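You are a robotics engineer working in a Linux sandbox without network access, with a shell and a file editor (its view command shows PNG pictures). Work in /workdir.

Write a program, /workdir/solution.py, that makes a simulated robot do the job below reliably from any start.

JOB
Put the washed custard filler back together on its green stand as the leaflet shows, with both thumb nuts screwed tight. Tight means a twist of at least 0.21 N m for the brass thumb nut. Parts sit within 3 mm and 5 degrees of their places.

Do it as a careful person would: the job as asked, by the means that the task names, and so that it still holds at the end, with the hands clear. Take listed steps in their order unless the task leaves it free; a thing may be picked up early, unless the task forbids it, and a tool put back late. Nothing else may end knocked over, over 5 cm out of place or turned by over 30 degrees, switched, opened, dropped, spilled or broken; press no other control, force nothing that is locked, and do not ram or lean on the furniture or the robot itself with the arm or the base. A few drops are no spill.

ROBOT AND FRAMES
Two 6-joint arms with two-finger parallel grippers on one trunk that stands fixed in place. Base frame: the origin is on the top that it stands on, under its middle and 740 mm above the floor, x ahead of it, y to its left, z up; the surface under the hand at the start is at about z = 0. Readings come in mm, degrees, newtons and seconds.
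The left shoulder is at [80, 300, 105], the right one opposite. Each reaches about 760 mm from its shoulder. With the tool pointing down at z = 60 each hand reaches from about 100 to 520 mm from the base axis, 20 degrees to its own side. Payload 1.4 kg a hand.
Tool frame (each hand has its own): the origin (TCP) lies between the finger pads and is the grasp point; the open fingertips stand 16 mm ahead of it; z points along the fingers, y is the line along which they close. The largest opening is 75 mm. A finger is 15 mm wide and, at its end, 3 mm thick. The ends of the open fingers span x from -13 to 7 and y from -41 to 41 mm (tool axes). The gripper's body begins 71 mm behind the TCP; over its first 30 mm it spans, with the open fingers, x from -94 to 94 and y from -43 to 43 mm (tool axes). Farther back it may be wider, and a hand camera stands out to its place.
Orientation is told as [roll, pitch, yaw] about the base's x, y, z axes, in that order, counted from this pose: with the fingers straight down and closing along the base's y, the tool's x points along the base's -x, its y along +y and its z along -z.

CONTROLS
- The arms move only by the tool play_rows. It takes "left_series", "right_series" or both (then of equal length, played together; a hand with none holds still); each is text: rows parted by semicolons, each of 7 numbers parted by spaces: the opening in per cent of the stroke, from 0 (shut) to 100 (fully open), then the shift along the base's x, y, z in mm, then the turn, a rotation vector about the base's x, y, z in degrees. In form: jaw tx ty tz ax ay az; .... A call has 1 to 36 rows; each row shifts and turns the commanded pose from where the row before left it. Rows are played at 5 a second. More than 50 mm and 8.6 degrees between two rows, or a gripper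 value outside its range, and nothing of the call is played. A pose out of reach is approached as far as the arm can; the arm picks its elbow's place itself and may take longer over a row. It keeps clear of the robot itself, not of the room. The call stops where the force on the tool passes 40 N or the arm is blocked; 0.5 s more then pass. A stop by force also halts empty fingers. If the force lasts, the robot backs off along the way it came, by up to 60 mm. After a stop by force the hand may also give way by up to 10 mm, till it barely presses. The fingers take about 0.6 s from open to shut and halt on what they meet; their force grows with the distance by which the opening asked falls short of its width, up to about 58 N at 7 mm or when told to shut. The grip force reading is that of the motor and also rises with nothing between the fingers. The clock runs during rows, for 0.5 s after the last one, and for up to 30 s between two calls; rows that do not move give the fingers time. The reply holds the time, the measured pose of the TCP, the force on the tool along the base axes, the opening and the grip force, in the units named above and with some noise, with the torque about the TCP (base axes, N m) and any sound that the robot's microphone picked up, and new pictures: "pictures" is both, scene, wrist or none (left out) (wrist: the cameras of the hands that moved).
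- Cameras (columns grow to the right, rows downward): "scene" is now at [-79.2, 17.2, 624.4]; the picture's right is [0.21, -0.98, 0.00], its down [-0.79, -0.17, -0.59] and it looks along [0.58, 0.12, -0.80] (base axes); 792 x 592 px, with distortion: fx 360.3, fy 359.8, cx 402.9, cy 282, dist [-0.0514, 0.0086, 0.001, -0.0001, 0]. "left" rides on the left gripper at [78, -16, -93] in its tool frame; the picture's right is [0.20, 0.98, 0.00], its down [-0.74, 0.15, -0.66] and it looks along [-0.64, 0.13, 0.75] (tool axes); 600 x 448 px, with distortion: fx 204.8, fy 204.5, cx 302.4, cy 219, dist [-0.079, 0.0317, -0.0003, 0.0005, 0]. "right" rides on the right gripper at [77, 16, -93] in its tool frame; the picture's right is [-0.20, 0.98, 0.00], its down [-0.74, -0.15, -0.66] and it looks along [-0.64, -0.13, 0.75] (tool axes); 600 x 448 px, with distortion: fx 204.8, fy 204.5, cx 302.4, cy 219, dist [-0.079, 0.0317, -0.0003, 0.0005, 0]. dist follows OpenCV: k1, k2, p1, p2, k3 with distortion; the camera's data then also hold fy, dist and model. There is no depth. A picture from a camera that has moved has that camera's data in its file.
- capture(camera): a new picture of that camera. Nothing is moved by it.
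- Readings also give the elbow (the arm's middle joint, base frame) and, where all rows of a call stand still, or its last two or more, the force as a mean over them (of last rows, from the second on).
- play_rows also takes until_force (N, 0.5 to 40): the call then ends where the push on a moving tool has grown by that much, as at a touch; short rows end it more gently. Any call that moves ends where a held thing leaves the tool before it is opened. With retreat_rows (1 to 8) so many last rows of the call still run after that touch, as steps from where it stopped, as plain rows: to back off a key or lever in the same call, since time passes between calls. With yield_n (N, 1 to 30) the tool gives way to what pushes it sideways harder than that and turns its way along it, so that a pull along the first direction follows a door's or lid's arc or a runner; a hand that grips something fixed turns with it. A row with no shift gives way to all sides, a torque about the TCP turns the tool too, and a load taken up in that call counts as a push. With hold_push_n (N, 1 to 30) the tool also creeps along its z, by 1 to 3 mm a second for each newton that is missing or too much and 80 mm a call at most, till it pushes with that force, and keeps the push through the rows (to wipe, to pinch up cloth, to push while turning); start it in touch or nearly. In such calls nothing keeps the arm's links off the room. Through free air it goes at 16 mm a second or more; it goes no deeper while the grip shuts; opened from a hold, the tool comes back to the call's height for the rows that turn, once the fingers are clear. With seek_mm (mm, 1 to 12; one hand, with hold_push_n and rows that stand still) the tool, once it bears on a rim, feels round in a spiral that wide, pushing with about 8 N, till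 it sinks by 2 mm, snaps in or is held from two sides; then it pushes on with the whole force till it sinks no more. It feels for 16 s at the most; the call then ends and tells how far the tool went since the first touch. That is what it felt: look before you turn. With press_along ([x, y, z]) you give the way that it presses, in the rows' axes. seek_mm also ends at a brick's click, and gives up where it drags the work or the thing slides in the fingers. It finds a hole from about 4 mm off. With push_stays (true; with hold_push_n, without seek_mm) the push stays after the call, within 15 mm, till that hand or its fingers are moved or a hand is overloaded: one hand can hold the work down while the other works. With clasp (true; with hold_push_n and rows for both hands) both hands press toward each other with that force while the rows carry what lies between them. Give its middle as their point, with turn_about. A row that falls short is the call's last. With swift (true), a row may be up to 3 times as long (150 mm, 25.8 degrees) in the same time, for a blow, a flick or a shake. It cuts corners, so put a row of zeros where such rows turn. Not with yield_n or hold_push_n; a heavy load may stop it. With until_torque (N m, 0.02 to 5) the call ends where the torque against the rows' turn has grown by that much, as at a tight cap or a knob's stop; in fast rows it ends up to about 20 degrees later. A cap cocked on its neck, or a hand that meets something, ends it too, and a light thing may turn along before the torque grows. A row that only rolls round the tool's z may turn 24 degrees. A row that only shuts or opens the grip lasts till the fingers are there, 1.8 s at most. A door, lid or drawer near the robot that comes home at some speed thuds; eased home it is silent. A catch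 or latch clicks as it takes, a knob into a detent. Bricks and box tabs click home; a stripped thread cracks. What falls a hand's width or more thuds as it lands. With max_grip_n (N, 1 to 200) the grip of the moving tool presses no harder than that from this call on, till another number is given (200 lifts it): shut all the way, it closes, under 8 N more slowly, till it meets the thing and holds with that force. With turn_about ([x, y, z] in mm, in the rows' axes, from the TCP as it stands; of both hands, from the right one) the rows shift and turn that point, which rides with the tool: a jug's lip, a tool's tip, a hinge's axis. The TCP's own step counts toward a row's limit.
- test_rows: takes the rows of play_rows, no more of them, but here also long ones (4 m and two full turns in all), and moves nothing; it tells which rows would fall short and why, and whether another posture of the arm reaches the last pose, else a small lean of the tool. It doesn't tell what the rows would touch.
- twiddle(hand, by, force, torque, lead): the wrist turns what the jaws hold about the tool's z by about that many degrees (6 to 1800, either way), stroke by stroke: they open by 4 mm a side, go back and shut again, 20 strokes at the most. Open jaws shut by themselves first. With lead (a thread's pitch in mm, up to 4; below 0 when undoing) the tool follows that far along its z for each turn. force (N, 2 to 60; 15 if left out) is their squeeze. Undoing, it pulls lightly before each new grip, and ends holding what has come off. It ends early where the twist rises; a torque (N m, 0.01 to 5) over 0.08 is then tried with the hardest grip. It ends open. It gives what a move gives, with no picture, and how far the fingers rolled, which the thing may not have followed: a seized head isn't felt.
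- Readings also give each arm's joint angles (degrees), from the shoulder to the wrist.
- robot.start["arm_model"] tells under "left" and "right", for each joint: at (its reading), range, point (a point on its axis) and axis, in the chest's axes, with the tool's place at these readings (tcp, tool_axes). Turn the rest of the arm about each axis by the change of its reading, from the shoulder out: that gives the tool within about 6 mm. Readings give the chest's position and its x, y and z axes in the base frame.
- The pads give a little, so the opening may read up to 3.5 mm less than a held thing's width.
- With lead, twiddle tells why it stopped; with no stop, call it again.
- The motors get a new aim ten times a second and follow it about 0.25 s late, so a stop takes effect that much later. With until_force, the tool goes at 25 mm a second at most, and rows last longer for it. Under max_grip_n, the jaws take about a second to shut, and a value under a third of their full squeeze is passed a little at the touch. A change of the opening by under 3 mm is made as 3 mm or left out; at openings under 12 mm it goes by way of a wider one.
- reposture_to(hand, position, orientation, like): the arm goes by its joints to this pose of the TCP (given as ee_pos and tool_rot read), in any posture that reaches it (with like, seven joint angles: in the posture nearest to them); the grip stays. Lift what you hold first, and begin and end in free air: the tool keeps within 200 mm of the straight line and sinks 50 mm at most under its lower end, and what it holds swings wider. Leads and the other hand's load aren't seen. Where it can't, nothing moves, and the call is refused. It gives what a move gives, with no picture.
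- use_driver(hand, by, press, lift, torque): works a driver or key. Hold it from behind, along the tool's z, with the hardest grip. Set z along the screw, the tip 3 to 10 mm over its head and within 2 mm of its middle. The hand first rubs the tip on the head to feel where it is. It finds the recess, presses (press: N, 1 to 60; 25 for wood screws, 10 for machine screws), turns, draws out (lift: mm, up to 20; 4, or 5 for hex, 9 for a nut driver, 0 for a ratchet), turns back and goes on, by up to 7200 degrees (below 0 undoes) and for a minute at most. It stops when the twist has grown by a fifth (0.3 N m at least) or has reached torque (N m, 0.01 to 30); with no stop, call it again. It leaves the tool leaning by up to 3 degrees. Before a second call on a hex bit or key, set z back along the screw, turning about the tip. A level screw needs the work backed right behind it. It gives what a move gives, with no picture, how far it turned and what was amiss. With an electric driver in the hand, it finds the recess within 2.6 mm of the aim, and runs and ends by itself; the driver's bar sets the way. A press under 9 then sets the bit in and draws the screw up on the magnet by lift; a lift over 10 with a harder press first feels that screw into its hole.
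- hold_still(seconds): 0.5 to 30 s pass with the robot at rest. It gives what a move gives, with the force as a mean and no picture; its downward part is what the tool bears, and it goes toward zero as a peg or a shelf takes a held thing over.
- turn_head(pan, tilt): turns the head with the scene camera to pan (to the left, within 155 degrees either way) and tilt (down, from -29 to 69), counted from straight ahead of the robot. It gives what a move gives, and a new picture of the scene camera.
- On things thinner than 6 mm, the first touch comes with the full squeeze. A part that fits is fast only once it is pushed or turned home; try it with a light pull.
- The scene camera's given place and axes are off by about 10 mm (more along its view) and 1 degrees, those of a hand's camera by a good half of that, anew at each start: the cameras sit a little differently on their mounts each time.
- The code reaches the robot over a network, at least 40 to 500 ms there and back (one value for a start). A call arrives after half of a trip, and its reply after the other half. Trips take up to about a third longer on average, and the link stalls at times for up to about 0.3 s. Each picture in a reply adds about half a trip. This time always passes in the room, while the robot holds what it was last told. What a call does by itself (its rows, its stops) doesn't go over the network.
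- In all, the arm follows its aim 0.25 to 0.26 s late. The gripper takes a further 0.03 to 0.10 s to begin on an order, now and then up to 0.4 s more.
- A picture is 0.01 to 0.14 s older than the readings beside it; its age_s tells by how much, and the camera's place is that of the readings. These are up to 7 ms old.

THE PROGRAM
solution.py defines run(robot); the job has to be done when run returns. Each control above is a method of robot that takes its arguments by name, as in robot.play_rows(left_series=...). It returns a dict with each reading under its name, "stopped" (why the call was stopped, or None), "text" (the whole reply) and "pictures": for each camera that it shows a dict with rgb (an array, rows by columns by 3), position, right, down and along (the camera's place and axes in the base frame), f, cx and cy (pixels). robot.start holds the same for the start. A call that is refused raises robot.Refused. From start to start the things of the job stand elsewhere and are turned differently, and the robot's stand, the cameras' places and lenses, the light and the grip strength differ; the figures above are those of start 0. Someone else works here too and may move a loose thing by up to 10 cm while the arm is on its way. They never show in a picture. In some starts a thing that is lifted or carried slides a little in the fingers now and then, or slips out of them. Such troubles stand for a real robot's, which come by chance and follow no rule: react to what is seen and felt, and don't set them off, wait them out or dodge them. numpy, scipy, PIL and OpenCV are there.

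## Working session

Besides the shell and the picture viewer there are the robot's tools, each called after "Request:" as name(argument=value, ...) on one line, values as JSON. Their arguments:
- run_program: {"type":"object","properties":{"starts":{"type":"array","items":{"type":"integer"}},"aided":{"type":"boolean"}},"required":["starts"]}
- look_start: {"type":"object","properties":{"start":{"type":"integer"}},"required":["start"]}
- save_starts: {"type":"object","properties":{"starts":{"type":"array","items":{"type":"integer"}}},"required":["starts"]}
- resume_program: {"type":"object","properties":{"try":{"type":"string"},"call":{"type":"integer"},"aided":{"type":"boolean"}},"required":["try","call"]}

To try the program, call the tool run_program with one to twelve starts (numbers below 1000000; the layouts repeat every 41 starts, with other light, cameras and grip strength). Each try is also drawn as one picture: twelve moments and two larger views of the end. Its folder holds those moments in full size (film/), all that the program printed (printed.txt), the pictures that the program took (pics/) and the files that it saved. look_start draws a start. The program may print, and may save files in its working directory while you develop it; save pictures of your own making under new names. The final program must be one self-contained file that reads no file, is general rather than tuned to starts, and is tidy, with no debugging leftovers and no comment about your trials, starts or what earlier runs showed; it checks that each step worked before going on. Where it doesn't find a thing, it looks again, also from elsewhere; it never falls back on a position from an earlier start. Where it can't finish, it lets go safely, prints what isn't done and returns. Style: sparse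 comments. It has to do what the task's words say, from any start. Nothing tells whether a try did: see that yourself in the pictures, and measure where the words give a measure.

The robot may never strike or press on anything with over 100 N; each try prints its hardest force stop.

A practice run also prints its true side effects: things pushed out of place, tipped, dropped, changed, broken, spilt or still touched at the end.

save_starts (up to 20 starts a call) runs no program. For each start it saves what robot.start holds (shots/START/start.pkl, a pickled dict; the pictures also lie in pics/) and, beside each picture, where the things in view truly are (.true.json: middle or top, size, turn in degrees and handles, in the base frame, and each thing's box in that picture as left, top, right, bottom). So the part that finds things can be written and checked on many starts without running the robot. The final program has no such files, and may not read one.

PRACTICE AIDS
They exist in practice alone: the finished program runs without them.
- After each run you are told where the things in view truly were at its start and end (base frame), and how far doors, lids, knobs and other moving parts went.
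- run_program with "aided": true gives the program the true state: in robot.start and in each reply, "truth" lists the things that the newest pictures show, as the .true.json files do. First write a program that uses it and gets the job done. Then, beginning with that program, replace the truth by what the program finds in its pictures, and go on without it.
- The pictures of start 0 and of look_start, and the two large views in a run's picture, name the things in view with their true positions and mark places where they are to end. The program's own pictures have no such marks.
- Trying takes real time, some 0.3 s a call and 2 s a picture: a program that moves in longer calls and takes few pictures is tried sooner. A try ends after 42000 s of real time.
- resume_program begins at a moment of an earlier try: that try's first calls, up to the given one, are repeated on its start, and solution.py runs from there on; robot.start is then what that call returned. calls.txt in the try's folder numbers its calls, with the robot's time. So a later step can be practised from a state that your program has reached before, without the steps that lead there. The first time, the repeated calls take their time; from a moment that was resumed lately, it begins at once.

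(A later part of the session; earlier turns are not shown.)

```bash
cd /workdir && cat src/p5_world.py
```

```text
# ---------------------------------------------------------------- what is where

# Kind: how many, height of its foot, height and size of its coloured patch, least edge and colour match.
KINDS = {
    'gasket': (1, 16, 20, (52, 272), .6, .5), 'plate': (1, 16, 22, (52, 272), .52, .4),
    'rack': (1, 0, 40, (111, 200), .5, .5), 'bar': (1, 3, 15, (28, 200), .5, .35),
    'valve': (3, 24, 55, (18, 18), .33, .3), 'piston': (3, 0, 25, (44, 44), .48, .45),
    'barrel': (3, 0, 31, (48, 48), .5, .5), 'nut': (2, 0, 12, (28, 28), .7, .4),
    'nozzle': (3, 0, 51, (32, 32), .52, .35),
}
STRIPS = ('gasket', 'plate', 'bar')
# How far each kind is tipped over in the ways that it can come to rest.
ATTITUDES = {'gasket': (0,), 'plate': (0,), 'rack': (0,), 'bar': (0, 90, 45, -45), 'valve': (84, 180),
             'piston': (0, 80, 112), 'barrel': (0, 90), 'nut': (0, 90, 180), 'nozzle': (0, 78, 180)}
LEVELS = (0, 8, 16, 46, 84, 152)
RACK_TO_FRIDGE = 265
# What a match counts for when the part is not where and how such parts are put out to dry.
UNUSUAL = {'nozzle': 1, 'valve': .65, 'barrel': .85, 'piston': .9, 'nut': .95, 'bar': .95, 'gasket': .98,
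           'plate': .93, 'rack': .5}


def lying(kind, tilt, axis=1):
    """The pose of a part that rests on z = 0, tipped so far, with its middle over the origin."""
    shape, R = SHAPES[kind], about(axis, tilt)
    return pose([*-(R @ shape.centre)[:2], -(shape.corners @ R[2]).min()], R)


def leeway(kind, M, sigma, askew=False):
    """The covariance of a resting part's pose, given that of its place."""
    if kind in STRIPS or kind == 'rack':
        axes = np.kron(np.eye(2), about(2, heading(M[:3, 1]) - 90))
        roll, pitch = (10, 4) if askew else {'bar': (8, 2), 'rack': (.4, .4)}.get(kind, (1.5, 1))
        return axes @ spread(sigma, sigma, 3 + 4 * askew, pitch, roll, max(sigma / 3, 1.5)) @ axes.T
    if askew:
        return spread(sigma, sigma, 4, 10, 10, 10)
    if abs(M[2, 2]) > .9:
        return spread(sigma, sigma, 1, .4, .4, .1)
    return spread(sigma, sigma, 1, 3, 3, 3 + sigma)


def either_end_up(view, kind, M):
    """The better fit of a standing part and of the same on its head. A nut's top always fits more crisply."""
    shape, options = SHAPES[kind], [M]
    for _ in range(2):
        other = options[-1] @ pose(2 * shape.centre, FLIP)
        other[2, 3] += max(-1 - apply(other, shape.corners)[:, 2].min(), 0)
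        options.append(locate([view], shape, other, leeway(kind, other, 4), count=200))
    return max(options, key=lambda N: quality([view], shape, N)[0] + (.08 if kind == 'nut' else -.02) * (N[2, 2] < 0))


class Part:
    def __init__(self, kind, M, match=0.):
        self.kind, self.shape, self.pose, self.match = kind, SHAPES[kind], M, match
        self.seat = self.arm = self.origin = None
        self.home = self.doubted = self.cornered = self.strayed = self.awkward = False
        self.seen_from, self.failed = np.inf, []

    def middle(self):
        return apply(self.pose, self.shape.centre)

    def loose(self):
        return self.seat is None and self.arm is None and not self.doubted

    def on_table(self, view):
        """False if the part is at the table's height but the table is not seen around it."""
        around = ring(self.shape.radius + 12, 0)[:, :3] + self.middle() * [1, 1, 0]
        around = around[view.shows(around)]
        if self.middle()[2] > 50 or len(around) < 6:
            return True
        return sample(view.tint('pale', 1), view.project(around[None])).mean() > .5

    def over(self, tool):
        """How far the part stands above the finger ends."""
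        return apply(self.pose, self.shape.corners)[:, 2].max() - apply(tool, [0, 0, 16])[2]


class Obstacles:
    """Bodies (shape, pose) or (shape, pose, extra room to be left)."""

    def __init__(self, bodies):
        self.shapes = [body[0] for body in bodies]
        self.local = np.array([inverse(body[1]) for body in bodies])
        self.pads = np.array([sum(body[2:]) for body in bodies])
        self.low, self.high = (np.array([getattr(s, end) for s in self.shapes]) for end in ('low', 'high'))

    def gap(self, bodies, enough=30., floor=True):
        """The least distance of the bodies from these obstacles and from the table."""
        least = enough
        for shape, M in bodies:
            if floor:
                least = min(least, apply(M, shape.corners)[:, 2].min())
            c = (self.local @ M @ np.r_[shape.centre, 1])[:, :3]
            for k in np.flatnonzero(length(c - c.clip(self.low, self.high)) - shape.radius < max(least, 0) + self.pads):
                X, reach = apply(self.local[k] @ M, shape.surface()), max(least, 0) + self.pads[k]
                X = X[((X > self.low[k] - reach) & (X < self.high[k] + reach)).all(1)]
                if len(X):
                    least = min(least, self.shapes[k].gap(X).min() - self.pads[k])
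        return least

    def room(self, point):
        return self.gap([(DOT, pose(point))], 150, False)


class World:
    def __init__(self, robot):
        self.robot, self.calibration = robot, Calibration()
        self.arms = [Arm(robot, name, self.calibration) for name in SIDES]
        self.parts, self.fixtures, self.ghosts = [], {}, []
        self.has_stand, self.reference, self.bound = False, STAND, 470.
        self.unsettled = False

    def bodies(self, skip=(), stand=True):
        """Everything known but the arms' moving links."""
        M = self.calibration.stand()
        for part in self.parts:
            if part.arm:
                part.pose = part.arm.tool() @ part.arm.grip
            elif part.seat is not None:
                part.pose = M @ part.seat
        feet = [(PEDESTAL, self.calibration.base(side) @ pose([60, 300 * side, 0])) for side in SIDES.values()]
        parts = [(part.shape, part.pose) for part in self.parts if part not in skip]
        return [*feet, *self.fixtures.values(), *[(STAND, M)] * (stand and self.has_stand), *parts]

    def obstacles(self, arm, skip, other_at, guard):
        """What an arm has to keep off, with room for the guard that keeps the robot clear of itself."""
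        other = self.arms[arm is self.arms[0]].bodies(other_at)
        things = [(shape, M, guard * (shape is PEDESTAL)) for shape, M in self.bodies([arm.held, *skip])]
        return [*things, *((*body, guard + 15) for body in other), (MAST, pose(), .7 * guard),
                (WALL, pose([300, self.bound, 0]))]

    def keep_bound(self):
        """The arms stay within a hand's width of where things are known to lie, and off the fridge."""
        edge = max(apply(part.pose, part.shape.corners)[:, 1].max() for part in self.parts)
        fridge = [part.middle()[1] + RACK_TO_FRIDGE for part in self.parts if part.kind == 'rack']
        self.bound = max(self.bound, min([edge + 55, *fridge]))

    def scene_view(self, picture):
        given = pose(picture['position'], Rotation.from_matrix(
            np.transpose([picture[axis] for axis in ('right', 'down', 'along')])).as_matrix())
        view = View(picture, given)
        view.eye = lambda x: given @ nudge(pose(), x[Calibration.SCENE])
        view.own, view.blurred = [body for arm in self.arms for body in arm.bodies()], True
        return view

    def wrist_view(self, arm):
        view = View(arm.picture(), pose())
        view.eye, view.blurred = arm.eye(), False
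        view.pose = view.eye(self.calibration.x)
        view.mounted = [shape for shape, _ in arm.hand(pose(), arm.opening)[:2]]
        view.side, view.own = arm.side, self.arms[arm is self.arms[0]].bodies()
        return view

    def prepare(self, view, skip=(), stand=True):
        view.pose = view.eye(self.calibration.x)
        view.bodies = view.own + self.bodies([*skip, *(part for part in self.parts if part.doubted)], stand)
        if not view.blurred:
            tool = view.pose @ inverse(self.calibration.mount(view.side))
            view.bodies += [(shape, tool) for shape in view.mounted]
        return view

    def gauge_gripper(self, arm):
        known = self.calibration
        return known.measure(View(arm.picture(), pose()), gripper_edges(arm.side, arm.opening),
                             lambda x: known.mount(arm.side, x), lambda x: pose())

    def gauge(self, view):
        """Learns from the stand, if it is in sight; where it is not as expected, it may have been shifted."""
        known, plates = self.calibration, [part for part in self.parts if part.kind == 'plate' and part.home]
        self.reference = PLATED_STAND if plates else STAND
        share = visible_edges(self.prepare(view, plates, stand=False), self.reference, known.stand())[2]
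        for shift, needed, least in (0, .18, .4), (5, .35, .6), (35, .45, .65):
            if share > needed:
                before = known.P.copy()
                known.loosen(shift, shift / 3)
                if known.measure(view, self.reference, view.eye, known.stand, least):
                    return True
                known.P = before
        return False

    def find_stand(self, view):
        self.prepare(view, stand=False)
        for x, y, yaw in patches(view, 'green', 8, (70, 280))[:3]:
            M = locate([view], STAND, pose([x, y, 0], about(2, yaw)), spread(15, 20, 6, .5, .5, 4), count=800)
            if min(quality([view], STAND, M)[:2]) > .45:
                known = self.calibration
                known.origin, known.x[known.STAND] = pose([*M[:2, 3], 0], about(2, heading(M[:3, 0]))), 0
                known.loosen(30, 6)
                self.has_stand = True
                return self.gauge(view)
        return False

    def find_leaflet(self, view):
        shape, found = LEAFLET, []
        self.fixtures.pop('leaflet', None)
        self.prepare(view)
        for x, y in product(range(450, 700, 50), range(-300, 400, 60)):
            M = search([view], shape, pose([x, y, 0]), spread(20, 25, 1, .3, .3, 2), 150, 3)
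            edge, _, share = quality([view], shape, M)
            found.append((edge * min(share, .7), len(found), M))
        score, _, M = max(found)
        if score > .25:
            self.fixtures['leaflet'] = shape, locate([view], shape, M, spread(5, 5, 1, .3, .3, 1))
        return score > .25

    def find_rails(self, views):
        """Finds the rails on which the plate lies at first."""
        for plate in self.parts:
            if plate.kind == 'plate' and not plate.strayed:
                views = [self.prepare(view) for view in views]
                starts = [pose([*plate.pose[:2, 3], 0], about(2, heading(plate.pose[:3, 0]) + yaw)) for yaw in (0, 180)]
                found = [locate(views, RAILS, M, spread(s, s, .5, .2, .2, s / 8)) for M in starts for s in (5, 15)]
                M = max(found, key=lambda option: sum(quality(views, RAILS, option)[:2]))
                if sum(quality(views, RAILS, M)[:2]) > .4:
                    self.fixtures['rails'] = RAILS, M

    def count(self, kind):
        return sum(part.kind == kind and not part.doubted for part in self.parts)

    def missing(self):
        return [kind for kind, (count, *_) in KINDS.items() if self.count(kind) < count]

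    def match(self, view, kind, M, expected=False):
        """How well a part of this kind at M fits the picture; below 1 it is not there."""
        edge, colour, share = quality([view], SHAPES[kind], M)
        plain = min(edge / .85, colour / .12)
        edge, colour = edge / (KINDS[kind][4] - .09 * (kind == 'nut' and lean(M) > 30)), colour / KINDS[kind][5]
        if kind == 'nozzle':
            return (edge + .25 * (min(colour, 1.2) - .5)) * min(1, share / .55)
        return max(min(edge, (edge + colour) / 2, 1.3 * colour), .8 * edge * expected, plain) * min(1, share / .45)

    def guesses(self, view, sought, X, yaw, things):
        """Groups of poses in which a part could rest on the ray through X, each with how odd it is:
        as put out to dry, resting otherwise, or askew against something."""
        kind, shape, eye = sought.kind, sought.shape, view.pose[:3, 3]

        def spot(z):
            return eye + (X - eye) * (z - eye[2]) / (X[2] - eye[2])

        def placed(rest, level):
            x, y, _ = spot(level + apply(rest, shape.painted.centre)[2])
            if level and not things.room([x, y, level - 3]) < 0 < things.room([x, y, level + 6]):
                return []
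            yaws = range(0, 360, 30) if abs(rest[2, 2]) < .99 and kind not in STRIPS else [yaw]
            return [pose([x, y, level], about(2, way)) @ rest for way in yaws]

        if kind != 'valve' or things.room([*X[:2], 25]) < 5 or not self.count('rack'):
            yield 0, [pose([*X[:2], KINDS[kind][1]], about(2, yaw))]
        for tilt, level in product(ATTITUDES[kind], LEVELS):
            if tilt or abs(level - KINDS[kind][1]) > 4:
                yield 1, placed(lying(kind, tilt), level)
        for level in LEVELS * sought.strayed:
            if things.room(spot(level + 15)) < shape.radius:
                tilts = (-20, -12, -5, 5, 12, 20) if kind in STRIPS else range(0, 180, 30)
                yield 2, [M for tilt in tilts for M in placed(lying(kind, tilt, kind not in STRIPS), level)]

    def explain(self, view, sought, X, yaw):
        """The pose of the sought part that best fits a patch of its colour at X, as a new part."""
        kind, shape, size = sought.kind, sought.shape, KINDS[sought.kind][3][1]
        things = Obstacles(self.bodies([sought, *(part for part in self.parts if part.doubted)]))
        best = Part(kind, pose())
        for odd, group in self.guesses(view, sought, X, yaw, things):
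            rough = [search([view], shape, M, leeway(kind, M, 8 + size / 30, odd > 1), 60 + size, 2) for M in group]
            for M in sorted(rough, key=lambda M: merit(view, shape, M, 1))[-3:]:
                if kind in STRIPS:
                    M = slid(view, shape, fit([view], shape, M, M, leeway(kind, M, 4, odd > 1))[0])
                part = Part(kind, locate([view], shape, M, leeway(kind, M, 4, odd > 1), count=150, rounds=3))
                part.match = self.match(view, kind, part.pose) * (UNUSUAL[kind] * part.on_table(view) if odd else 1)
                if odd > 1:
                    part.match *= (.8 if kind == 'nozzle' else .92) * (things.gap([(shape, part.pose)], 6, False) < 5)
                usual = .15 * (not sought.strayed)
                best = max(best, part, key=lambda p: p.match + usual * (p.match > 1 and lean(p.pose) < 20))
            if best.match > 1.25 and kind not in STRIPS and not sought.strayed:
                break
        return best

    def candidates(self, view, kind):
        sought = next((part for part in self.parts if part.kind == kind and part.doubted), Part(kind, pose()))
        height, size = KINDS[kind][2:4]
        found = patches(view, sought.shape.colour, height, size)
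        spots = np.c_[found[:, :2], np.full(len(found), height)]
        chosen = np.arange(len(found))[:3] if size[1] > 60 else np.flatnonzero(view.shows(spots))[:8]
        if sought.strayed and size[1] < 60:
            screens = [body for body in view.bodies if body[0].colour in (None, sought.shape.colour)]
            chosen = [*chosen, *np.flatnonzero(view.shows(spots, screens) & ~view.shows(spots))[:3]]
        return [self.explain(view, sought, spots[k], found[k, 2]) for k in chosen]

    def discover(self, view, kind):
        for part in sorted(self.candidates(self.prepare(view), kind), key=lambda part: -part.match):
            skip = [p for p in self.parts if p.doubted or (p.kind, kind) == ('rack', 'valve')]
            known, middle = Obstacles([(MAST, pose(), 15), *self.bodies(skip)]), part.middle()
            plain = kind in STRIPS and part.match > 1.5
            alone = known.gap([(part.shape, part.pose)], 0, False) > -10 and (plain or known.room(middle) > 4)
            ghosts = sum(k == kind and length(X - middle) < 25 for k, X in self.ghosts)
            if part.match > 1 + .15 * ghosts and self.count(kind) < KINDS[kind][0] and alone:
                self.adopt(part)

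    def adopt(self, part):
        doubted = [p for p in self.parts if p.kind == part.kind and p.doubted]
        if doubted:
            old = min(doubted, key=lambda p: length(p.middle() - part.middle()))
            part.failed, part.strayed = old.failed, True
            self.parts.remove(old)
        self.parts.append(part)
        self.keep_bound()

    def doubt(self, part):
        """Marks a part as missing; its last place stays an obstacle till it is found."""
        if part.pose[2, 3] > 40:
            part.pose = pose([*part.pose[:2, 3], 0], part.pose[:3, :3])
        part.doubted = part.strayed = self.unsettled = True
        part.seat, part.home = None, False

    def reject(self, part):
        """Doubts a part, and asks for a better match before one is believed to be there again."""
        self.ghosts.append((part.kind, part.middle()))
        self.doubt(part)

    def scan(self, view):
        for kind in self.missing():
            self.discover(view, kind)
            if kind == 'plate' and 'rails' not in self.fixtures:
                self.find_rails([view])

    def refine(self, view, part, sigma):
        """Looks for a loose part near where it was seen; tells whether it is there."""
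        self.prepare(view, [p for p in self.parts if p is part or (p.kind, part.kind) == ('valve', 'rack')])
        M = locate([view], part.shape, part.pose, leeway(part.kind, part.pose, sigma), count=40 * sigma + 100)
        if sigma > 7 and (part.kind in STRIPS or part.strayed or lean(M) > 30 or sigma > 12):
            other = self.explain(view, part, part.middle(), heading(part.pose[:3, 1]) - 90).pose
            lead = -.1 if part.strayed and sigma > 8 else .05
            if merit(view, part.shape, other) > merit(view, part.shape, M) + lead:
                M = other
        if part.kind in STRIPS:
            M = aligned(view, part.shape, M)
        if part.kind in ('nut', 'nozzle') and abs(M[2, 2]) > .9 and length(M[:3, 3] - view.pose[:3, 3]) < 260:
            M = either_end_up(view, part.kind, M)
        match = self.match(view, part.kind, M, True)
        there = match > (.62 if length(M[:3, 3] - part.pose[:3, 3]) < 2.5 else .9)
        if there:
            part.pose, part.match = M, match
        return there

    def in_sight(self, view, part):
        return visible_edges(self.prepare(view, [part]), part.shape, part.pose)[2]

    def review(self, view):
        """Improves the loose parts that a hand's picture shows well, and misses those that are plainly gone."""
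        for part in self.parts:
            distance = length(part.middle() - view.pose[:3, 3])
            if part.loose() and distance < min(330, max(part.seen_from + 30, 260)):
                if self.in_sight(view, part) > .6:
                    if self.refine(view, part, 6):
                        part.seen_from = distance
                    elif distance < 260 and part.kind != 'rack' and not self.refine(view, part, 14):
                        self.doubt(part)

    def weigh(self, view, arm):
        """Measures how the held part sits in the fingers; tells whether it was seen there."""
        part, tool = arm.held, view.pose @ inverse(self.calibration.mount(arm.side))
        self.prepare(view, [part])
        expected = tool @ arm.taken
        lever = np.eye(6)
        lever[:3, 3:] = np.radians(np.cross(np.eye(3), expected[:3, 3] - apply(tool, PAD)).T)
        lever = lever @ np.kron(np.eye(2), tool[:3, :3])
        snug, slack = (lever @ spread(*s) @ lever.T for s in ((1.2, .4, 1, 1, 2.5, 1), (5, .6, 5, 1.5, 10, 1.5)))
        M = fit([view], part.shape, tool @ arm.grip, expected, snug, (3, 2, 2))[0]
        near = quality([view], part.shape, M)[0]
        for swivel, lead in (0, .06), (-25, .15), (25, .15):
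            if swivel and (near > .5 or part.kind in STRIPS):
                break
            start = tool @ pose(PAD, about(1, swivel)) @ pose(-PAD) @ arm.grip
            N = locate([view], part.shape, start, slack, count=600, rounds=5)
            far = quality([view], part.shape, N)[0]
            if far * min(1, extent(view, part.shape, N) / (.95 * extent(view, part.shape, M) + 1e-6)) > near + lead:
                M, near, arm.taken = N, far, inverse(tool) @ N
        if part.kind in STRIPS and (N := aligned(view, part.shape, M)) is not M:
            M, arm.taken = N, inverse(tool) @ N
        if near > .3:
            arm.grip = inverse(tool) @ M
        return near > .3

    def seated(self, view, part, seat, proud):
        """Where the part is in the stand's frame, if it is seen on its seat or up to so far above it."""
        self.prepare(view, [part])
        stand, shape, found = self.calibration.stand(), part.shape, [(0, 0, None)]
        cov = spread(.5, .5, 2, .7, .7, .3)
        for height in np.arange(0, proud + 1, 4.):
            start = stand @ shifted(seat, height * UP)
            near = fit([view], shape, start, start, cov)[0]
            for M in near, locate([view], shape, start, 2 * cov, count=150, rounds=3):
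                edge, colour, _ = quality([view], shape, M)
                M = inverse(stand) @ M
                like = edge > .55 if shape.colour in ('white', 'steel') else edge > .4 and colour > .2
                if like and M[2, 3] > seat[2, 3] - 3:
                    found.append((edge + .6 * colour - abs(M[2, 3] - seat[2, 3]).clip(0, 3) / 100, len(found), M))
        return max(found)[2]
```

```bash
cd /workdir && cat src/p6_plan.py
```

```text
# ---------------------------------------------------------------- planning

PARK = np.array([0., -42., 90., 42., 90., 0.])
# Width in the fingers, how low they reach on it, their squeeze, how far off its guides still catch it, and
# the height of its foot where it meets them, where it is let go and where it sits.
Fit = namedtuple('Fit', 'width reach squeeze catch entry release seat')
FITS = {
    'gasket': Fit(52, -3, 30, 1.2, STUD_TOP, 85, SHELF),
    'nozzle': Fit(32, 37.5, 25, 4, 84, 73, 48),
    'valve': Fit(18, 24.5, 25, 3.5, 99, 88, 77.3),
    'barrel': Fit(43, 38, 22, 3, 99, 84, 84),
    'plate': Fit(52, -4, 200, 1.2, STUD_TOP, BARREL_TOP, BARREL_TOP),
    'nut': Fit(28, 3.5, 30, 2, STUD_TOP, 159.5, 159.5),
    'piston': Fit(16, 46, 40, 2.3, 152, 118.6, 118.6),
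    'bar': Fit(28, 2.5, 50, 2.3, 205.6, 188.1, 188.1),
}
Plan = namedtuple('Plan', 'cost arm grasp opening')
PITCH, THREAD_END = 1.25, 140
TILTS = (10, 17, 24, 31, 38, 45, 53)
LEAN = 8
# How far parts may be tipped when they are put down. One that stood on its head sinks the rest of the way.
SET_DOWN = {'nozzle': (78, 0, 112, 180), 'valve': (84, 112, 180), 'barrel': (0, 90), 'nut': (0, 90, 104, 180),
            'piston': (0, 80, 112), 'bar': (0, 90)}
# Room left to the robot's own body: what its guard always accepts, and the least that it may.
ROOMY, SNUG = 20, -3
BACK = pose([0, 0, -42])


def parked(arm):
    return abs(arm.angles() - PARK).max() < 8


def facing(yaw, tilt, roll=0):
    return about(2, yaw) @ about(1, -tilt) @ about(0, roll) @ FLIP


def tip_depth(R):
    """How far the finger ends reach below the pads' middle."""
    return -min((R @ ([x, 0, z] - PAD))[2] for z, xs, _ in FINGER[:3] for x in xs)


def holding(kind, yaw, tilt, along=0):
    """The tool's pose in a part's own frame."""
    R = facing(yaw, tilt)
    return pose([0, along, FITS[kind].reach + min(tip_depth(R), 11.5)] - R @ PAD, R)


def sideways(tool):
    """Whether one finger is under the other, so that the hand has to back out before it can rise."""
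    return abs(tool[..., 2, 1]) > .5


def width(kind, grip):
    """The width between the pads of a part whose pose in the tool's frame is grip."""
    shape = SHAPES[kind]
    if abs(grip[1, 2]) > .7:
        return shape.high[2]
    z = np.clip(apply(inverse(grip), PAD)[2], 0, shape.high[2])
    return 2 * max((max(r0, r1) for r0, z0, r1, z1, _ in shape.cones if z0 - 6 < z < z1 + 6), default=shape.high[0])


def gape(part, tool, guard):
    spare = 9 if part.cornered else 12 if guard == SNUG else 18
    return min(width(part.kind, inverse(tool) @ part.pose) + spare, 75)


class Planner:
    def __init__(self, world, arm, skip=(), other_at=None, guard=ROOMY):
        self.world, self.arm, self.guard = world, arm, guard
        self.closest = 1 if any(part.cornered for part in skip) else 4
        bodies = world.obstacles(arm, skip, other_at, guard)
        self.obstacles, self.for_load = Obstacles(bodies), Obstacles([body[:2] for body in bodies])
        tall = [body for body in bodies if body[0].high[2] > PEDESTAL.high[2] or body[1][2, 3] > 60]
        self.for_upper = Obstacles(tall)

    def gap(self, q, opening, enough=25., fingers_up=0., load=True):
        arm = self.arm
        tips, *rest, upper, fore, wrist = arm.bodies(q, opening)
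        hand = [(tips[0], shifted(tips[1], fingers_up * UP)), *rest, wrist]
        least = self.for_upper.gap([upper], self.obstacles.gap([*hand, fore], enough), False)
        if load and arm.held:
            hand.append((arm.held.shape, tips[1] @ arm.grip))
            least = self.for_load.gap(hand[-1:], least)
        return Obstacles([(*upper, self.guard - 6)]).gap(hand, least, False)

    def passable(self, stops, margin, ends):
        arm = self.arm
        path = np.vstack([np.linspace(a, b, int(abs(b - a).max() / 2.5) + 2)[1:] for a, b in zip(stops, stops[1:])])
        tools = np.array([forward(arm.side, q) for q in (stops[0], *path)])
        if length(wrist_point(arm.side, tools)[:, :2]).min() < 25:
            return False
        along = np.cumsum(length(np.diff(tools[:, :3, 3], axis=0)))
        need = np.minimum(margin, np.minimum(ends[0] + .2 * along, ends[1] + .2 * (along[-1] - along)) - 2)
        return all(self.gap(path[k], arm.span(), need[k] + 1) >= need[k] for k in RNG.permutation(len(path)))

    def route(self, goal, margin=25.):
        arm = self.arm
        start = arm.angles()
        ends = [self.gap(q, arm.span(), margin) for q in (start, goal)]
        options = [[start, goal]]
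        for k in range(240):
            raised = np.zeros((2, 6))
            raised[:, 1:4] = RNG.uniform([-45, -35, -20], [5, 30, 15], (2, 3)) * (k + 12) / 150
            raised[:, 4:] = RNG.normal(0, k / 12, (2, 2))
            between = np.array([RNG.uniform(0, .15), RNG.uniform(.85, 1)] if k % 3 else [RNG.uniform(.1, .9)])
            vias = start + np.outer(between, goal - start) + raised[:len(between)]
            options.append([start, *arm.within(vias), goal])
        options.sort(key=lambda stops: length(np.diff(stops, axis=0) * [1, 1, 1, .6, .5, .3]).sum())
        for allowed in (margin, margin / 2, 6):
            for stops in options:
                if self.passable(stops, allowed, ends) and (self.guard == ROOMY or arm.allowed(
                        np.vstack([np.linspace(a, b, 11)[1:] for a, b in zip(stops, stops[1:])]), arm.span())):
                    return stops
        raise Trouble(f'no free way for the {arm.name} arm')

    def vantage(self, points, earlier=(), margin=35., distances=(150, 360), of=None):
        """A posture from which the hand's camera sees most of the points, unlike the earlier ones."""
        arm, world = self.arm, self.world
        middle, mount = points.mean(0), world.calibration.mount(arm.side)
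        outward, tools = heading(arm.outward(middle)), []
        for yaw, tilt, roll, x, y, far in RNG.uniform((-100, -35, -45, -.6, -.8, distances[0]),
                                                      (100, 50, 45, .6, -.2, distances[1]), (3000, 6)):
            R, ray = facing(outward + yaw, tilt, roll), np.array([x, y, 1])
            tools.append(pose(middle - R @ apply(mount, far * ray / length(ray)), R))
        tools = np.array(tools)
        qs = arm.solve(tools)
        usable = (arm.room(qs) > 4) & (tools[:, 2, 3] > 125) & ~arm.stretched(tools)
        view, ranked = View(world.robot.start['pictures'][arm.name], pose()), []
        around = world.bodies([of]) if of else [body for body in world.bodies(stand=False) if body[0].high[2] > 100]
        for M, q in zip(tools[usable][:200], qs[usable]):
            view.pose, view.bodies = M @ mount, arm.hand(M, arm.opening)[:2] + around
            novelty = min([length((q - other) * [1.5, 1.5, 1.5, 1.5, 1, .6]) for other in earlier] + [90])
            score = view.shows(points).mean() + novelty / 200 - length(view.pose[:3, 3] - middle) / 800
            ranked.append((score, tuple(q)))
        for _, q in sorted(ranked, reverse=True):
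            if self.gap(np.array(q), arm.opening, margin + 1) > margin:
                return np.array(q)
        raise Trouble(f'the {arm.name} hand has nowhere to look from')

    def strain(self, tools, rise, kind=None):
        """How awkward each tool pose is, with room to rise from it; inf where out of reach."""
        arm, raised = self.arm, lifted(tools, rise)
        q = arm.solve(tools)
        low, high = arm.room(q), arm.room(arm.solve(raised))
        leaning = arm.room(arm.solve(arm.leaned(raised, LEAN, PAD, kind in STRIPS)))
        cost = (14 - np.minimum(low, high)).clip(0, 30) + abs(q[:, 4] - 90) / 5 + abs(q[:, 5]) / 20
        cost += 20 * arm.stretched(tools)
        return np.where((low > 2) & (np.maximum(high, leaning) > 2), cost + 12 * (high < 2), np.inf)

    def crowding(self, M, opening, rise, kind=None):
        """How tight it is round the hand on its way up from M; inf where it would touch."""
        least = 16.
        for z in np.linspace(0, rise, int(rise / 25) + 2):
            q = self.arm.solve(self.arm.eased(shifted(M, z * UP), LEAN, PAD, kind in STRIPS))
            least = self.gap(q, opening, least, 7., False)
            if not least >= self.closest:
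                return np.inf
        return 120 * (1 / least - 1 / 16)

    def admitted(self, M, opening):
        """Whether the robot's guard lets the hand down onto M and up again."""
        arm = self.arm
        if self.guard == ROOMY:
            return True
        key = (*M.round(1).ravel(), *map(parked, self.world.arms))
        if key not in arm.verdicts:
            way = [q for z in (40, 20, 0) for q in arm.run_up(arm.eased(shifted(M, z * UP), 2 * LEAN))]
            path = np.array([*np.linspace(arm.angles(), way[0], 6)[1:], *way, *way[::-1]])
            arm.verdicts[key] = np.isfinite(path).all() and arm.allowed(path, opening, 5)
        return arm.verdicts[key]

    def best(self, tools, opening, rise, kind=None, extra=0.):
        """Cost and index of the best of these tool poses."""
        costs, found = self.strain(tools, rise, kind) + extra, (np.inf, None)
        for k in np.argsort(costs):
            if costs[k] >= found[0] - 2:
                break
            cost = costs[k] + self.crowding(tools[k], opening, rise, kind)
            if cost < found[0] and self.admitted(tools[k], opening):
                found = cost, k
        return found

    def clumsiness(self, tools, rise, kind, awkward):
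        """What it costs that a far-reaching arm is unsteady where the part meets its guides; inf where it is
        too much so, unless an awkward pose has to do."""
        arm, raised = self.arm, lifted(tools, rise - 10)
        raised = arm.leaned(raised, (2 - arm.room(arm.solve(raised))).clip(0, LEAN), PAD, kind in STRIPS)
        straight = np.nan_to_num(62 - arm.solve(raised)[:, 2]).clip(0) * (kind in STRIPS)
        unsteady = arm.stretched(raised) | (straight > 17)
        trapped = sideways(tools) & (arm.room(arm.solve(tools @ BACK)) < 4)
        return np.where(trapped | unsteady & (not awkward), np.inf, straight + 40 * unsteady)

    def setting(self, kind, grip, places, rise, awkward=True):
        """Cost and index of the best of these poses for a part that is held so."""
        tools = places @ inverse(grip)
        return self.best(tools, width(kind, grip) + 12, rise, kind, self.clumsiness(tools, rise, kind, awkward))


@lru_cache(maxsize=None)
def strip_holds(kind):
    shape, holds = SHAPES[kind], []
    offsets = {'gasket': (12, 30, 48, 66), 'plate': (12, 28, 44), 'bar': (15, 30, 44, 58)}[kind]
    for tilt, along, yaw, roll in product((-38, -35, -31, -24, -17, 0, 28, 35, *TILTS),
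                                          (0, *offsets, *np.negative(offsets)), (-90, 90), (0, -90, 90)):
        M = pose(shape.centre, about(1, roll)) @ pose(-shape.centre) @ holding(kind, yaw, tilt, along)
        hand = [(PALM, M), (camera(1), M), (camera(-1), M)]
        if (kind == 'bar' or not roll) and Obstacles([(shape, pose())]).gap(hand, 7, False) > 6:
            holds.append((abs(tilt) + abs(along) / (2 if kind == 'plate' else 5), M))
    return holds


@lru_cache(maxsize=4)
def pinches(kind, axes, seed):
    """Rough holds, anywhere along a part with these axes or on both its ends, that are good enough to move it."""
    shape, holds, axis = SHAPES[kind], [], 1 if kind in STRIPS else 2
    body, ends = Obstacles([(shape, pose())]), np.diag(shape.high - shape.centre - 5)
    ranges = (0, -45, -35, -1, -4, 0, -4), (360, 55, 35, 1, 4, 0, 1)
    for yaw, tilt, roll, along, *off in np.random.default_rng(seed).uniform(*ranges, (2500, 7)):
        R = np.reshape(axes, (3, 3)).T @ facing(yaw, tilt, roll)
        askew = np.degrees(np.arcsin(min(abs(R[axis, 1]), 1)))
        if askew > 78 and shape.high[axis] < 65:
            askew, along = 100 - askew, 0
        if askew < (6 if kind in STRIPS else 24):
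            M = pose(shape.centre + along * ends[axis] - R @ (PAD - off), R)
            hand = fingers(round(width(kind, inverse(M))) + 9), PALM, camera(1), camera(-1)
            if body.gap([(piece, M) for piece in hand], 1, False) > 0:
                cost = askew + abs(roll) / 2 + abs(tilt) / 4 + 3 * length(off) + abs(along) * shape.radius / 4
                holds.append((cost, [M]))
    return holds


def grasps(part):
    """Families of tool poses on a part, each with a cost; one family holds it the same way."""
    kind, M = part.kind, part.pose
    if part.cornered:
        families = pinches(kind, tuple(M[:3, :3].ravel()), len(part.failed))
    elif kind in STRIPS:
        families = [(cost, [hold]) for cost, hold in strip_holds(kind)]
    elif abs(M[2, 2]) > .9:
        end = pose() if M[2, 2] > 0 else pose((part.shape.high[2] + FITS[kind].reach - 1.5) * UP, FLIP)
        families = [(abs(tilt) + 15 * (tilt < 10), [end @ holding(kind, yaw, tilt) for yaw in range(0, 360, 15)])
                    for tilt in (-38, -31, -22, -12, 0, *TILTS)]
    else:
        families = [(abs(tilt), [holding(kind, heading(M[2, :2]) + yaw, tilt) for yaw in (0, -15, 15, 180, 165, 195)])
                    for tilt in range(-130, 131, 10)]
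    for cost, holds in families:
        tools = M @ np.array(holds)
        aside = abs(tools[:, 2, 1]) * (width(kind, inverse(holds[0])) / 2 + (6 if part.cornered else 12))
        sunk = (aside + [1.2 + tip_depth(T[:3, :3]) - apply(T, PAD)[2] for T in tools]).clip(0)
        tools[:, 2, 3] += sunk
        usable = (sunk < (7 if part.cornered else 10)) & (tools[:, 2, 2] < -.5)
        for failed in part.failed:
            usable &= abs(tools - failed)[:, :3, :3].max((1, 2)) > .2
        if usable.any():
            yield cost, tools[usable]


def settings(kind, seat):
    """The poses in which a part sits equally well."""
    return np.array([seat @ pose(R=about(2, yaw)) for yaw in range(0, 360, 180 if kind in STRIPS else 15)])


def plan_move(world, part, places, rise, arms=None, skip=()):
    """The best way to take the part so that it can be brought to one of the places."""
    kind, families, found = part.kind, list(grasps(part)), Plan(np.inf, None, None, None)
    for guard, arm in product((ROOMY, SNUG), arms or world.arms):
        taker, setter = (Planner(world, arm, [part, *skip], PARK, room) for room in (guard, ROOMY))
        options = []
        for cost, tools in families:
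            cost += 80 * (guard == SNUG)
            if cost < found.cost:
                bound = cost + taker.strain(tools, 40, kind).min()
                if bound < found.cost:
                    ends = places @ inverse(part.pose) @ tools[0]
                    bound += (setter.strain(ends, rise, kind) + setter.clumsiness(ends, rise, kind, part.awkward)).min()
                    options.append((bound, cost, tools))
        for bound, cost, tools in sorted(options, key=lambda option: option[0]):
            if bound >= found.cost - 2:
                break
            opening = gape(part, tools[0], guard)
            pick, k = taker.best(tools, opening, 40, kind)
            if k is not None:
                cost += pick + setter.setting(kind, inverse(tools[k]) @ part.pose, places, rise, part.awkward)[0]
                if cost < found.cost:
                    found = Plan(cost, arm, tools[k], opening)
    return found


def rests(world, part):
    """Free places to put a part down, the handiest first; each is a set of like poses."""
    kind, shape = part.kind, part.shape
    things = Obstacles([(MAST, pose()), *(body for body in world.bodies([part]) if body[0] is not RAILS)])
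    if kind in STRIPS and 'rails' in world.fixtures:
        for yaw, y, x in product((0, -20, 20), (0, -20, 20), (-90, -50, 0, 50)):
            M = world.fixtures['rails'][1] @ pose([x, y, RAILS.high[2]], about(2, yaw))
            if things.gap([(shape, M)], 21, False) > 20:
                yield settings(kind, M)
    things, spots = Obstacles([(MAST, pose()), *world.bodies([part])]), []
    for x, y in product(range(150, 520, 25), range(-300, int(world.bound) - 80, 25)):
        room = min(things.room([x, y, 10]), 90)
        if room > 50:
            spots.append((length([x - 280, y]) / 6 - room, x, y))
    taken = []
    for _, x, y in sorted(spots):
        if len(taken) < 8 and all(length([x - a, y - b]) > 70 for a, b in taken):
            taken.append((x, y))
    tilts = SET_DOWN.get(kind, [0])
    if part.cornered:
        tilts = [min(tilts, key=lambda tilt: abs(tilt - lean(part.pose)))]
    for tilt, (x, y) in product(tilts, taken):
        for yaw in range(0, 360, 30) if tilt % 180 or kind in STRIPS else [0]:
            M = pose([x, y, 0], about(2, yaw)) @ lying(kind, tilt)
            in_one_turn = part.arm or kind in STRIPS or abs(tilt - lean(part.pose)) < 85
            if in_one_turn and things.gap([(shape, M)], 21, False) > 20:
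                yield settings(kind, M)


def settled(kind, M):
    """Where a part comes to rest when it is put down at M."""
    tilt = min(ATTITUDES[kind], key=lambda attitude: abs(attitude - lean(M)))
    if lean(M) < 100 or abs(tilt - lean(M)) < 8:
        return M
    return pose([*apply(M, SHAPES[kind].centre)[:2], 0], about(2, heading(M[:3, 2]))) @ lying(kind, tilt)


def onward(world, part, stops, places, rise):
    """Whether the part could be brought to one of the places if it were put down at these stops."""
    state = part.pose, part.arm, part.failed
    part.pose, part.arm, part.failed = settled(part.kind, stops[0]), None, []
    cost = plan_move(world, part, places, rise).cost
    part.pose, part.arm, part.failed = state
    return cost < np.inf


def neighbours(world, part):
    """The loose parts near this one that could be moved out of its way, the nearest first."""
    near = Obstacles([(part.shape, part.pose)])
    gaps = {other: near.gap([(other.shape, other.pose)], 70, False) for other in world.parts
            if other.loose() and other.kind in FITS and other is not part}
    return sorted((other for other in gaps if gaps[other] < 70 and movable(world, other)), key=gaps.get)


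def movable(world, part, skip=()):
    planners = [Planner(world, arm, [part, *skip], PARK, SNUG) for arm in world.arms]
    return any(planner.best(tools, gape(part, tools[0], SNUG), 40, part.kind)[0] < np.inf
               for planner in planners for _, tools in grasps(part))


def plan_tug(world, part):
    """A pinch beside the middle of a part that stands too near an arm's foot for the guard to allow a proper
    grasp, and the way to draw it."""
    foot = pose([60, 300 * np.sign(part.pose[1, 3]), 0])
    tools = np.reshape([M for _, family in grasps(part) for M in family], (-1, 4, 4))
    if len(tools) and Obstacles([(PEDESTAL, foot)]).gap([(part.shape, part.pose)], 50, False) < 50:
        ways = np.cross(tools[:, :3, 1], UP)
        ways *= np.sign(ways @ (part.middle() - foot[:3, 3]))[:, None]
        for short, arm in product((4, 8, 12), world.arms):
            pinches = np.array([shifted(M, short * way + 4 * UP) for M, way in zip(tools, ways)])
            opening = FITS[part.kind].width + 10
            cost, k = Planner(world, arm, [part], PARK, SNUG).best(pinches, opening, 40)
            if k is not None:
                return Plan(cost, arm, pinches[k], opening), ways[k]
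    return None


def plan_strokes(world, arm, nut, seat):
    """Sweep, tilt and starting yaw of the widest clockwise stroke that the arm can give a nut on this seat.
    Sweeps are whole facets of the knurl, so that a new grip does not turn the nut."""
    planner, found = Planner(world, arm, [nut], PARK), (0, 0, 0)
    for tilt in TILTS[:6]:
        tools = np.array([seat @ holding('nut', yaw, tilt) for yaw in range(0, -360, -5)])
        low, high = arm.solve(tools), arm.solve(lifted(tools, 8))
        ok = (np.minimum(arm.room(low), arm.room(high)) > 4) & ~arm.stretched(lifted(tools, 20))
        ok &= planner.strain(tools, 30) < np.inf
        ok[ok] = [planner.gap(q, FITS['nut'].width + 14, 8, 7., False) > 7 for q in low[ok]]
        run = best = 0
        for k, free in enumerate(np.tile(ok, 2)):
            run = (run + 5) * free
            if run > best:
                best, middle = run, run / 2 - 2.5 - 5 * k
        sweep = min((best - 5) // 30 * 30, 120)
        if sweep > found[0]:
            found = sweep, tilt, middle + sweep / 2
    return found
```

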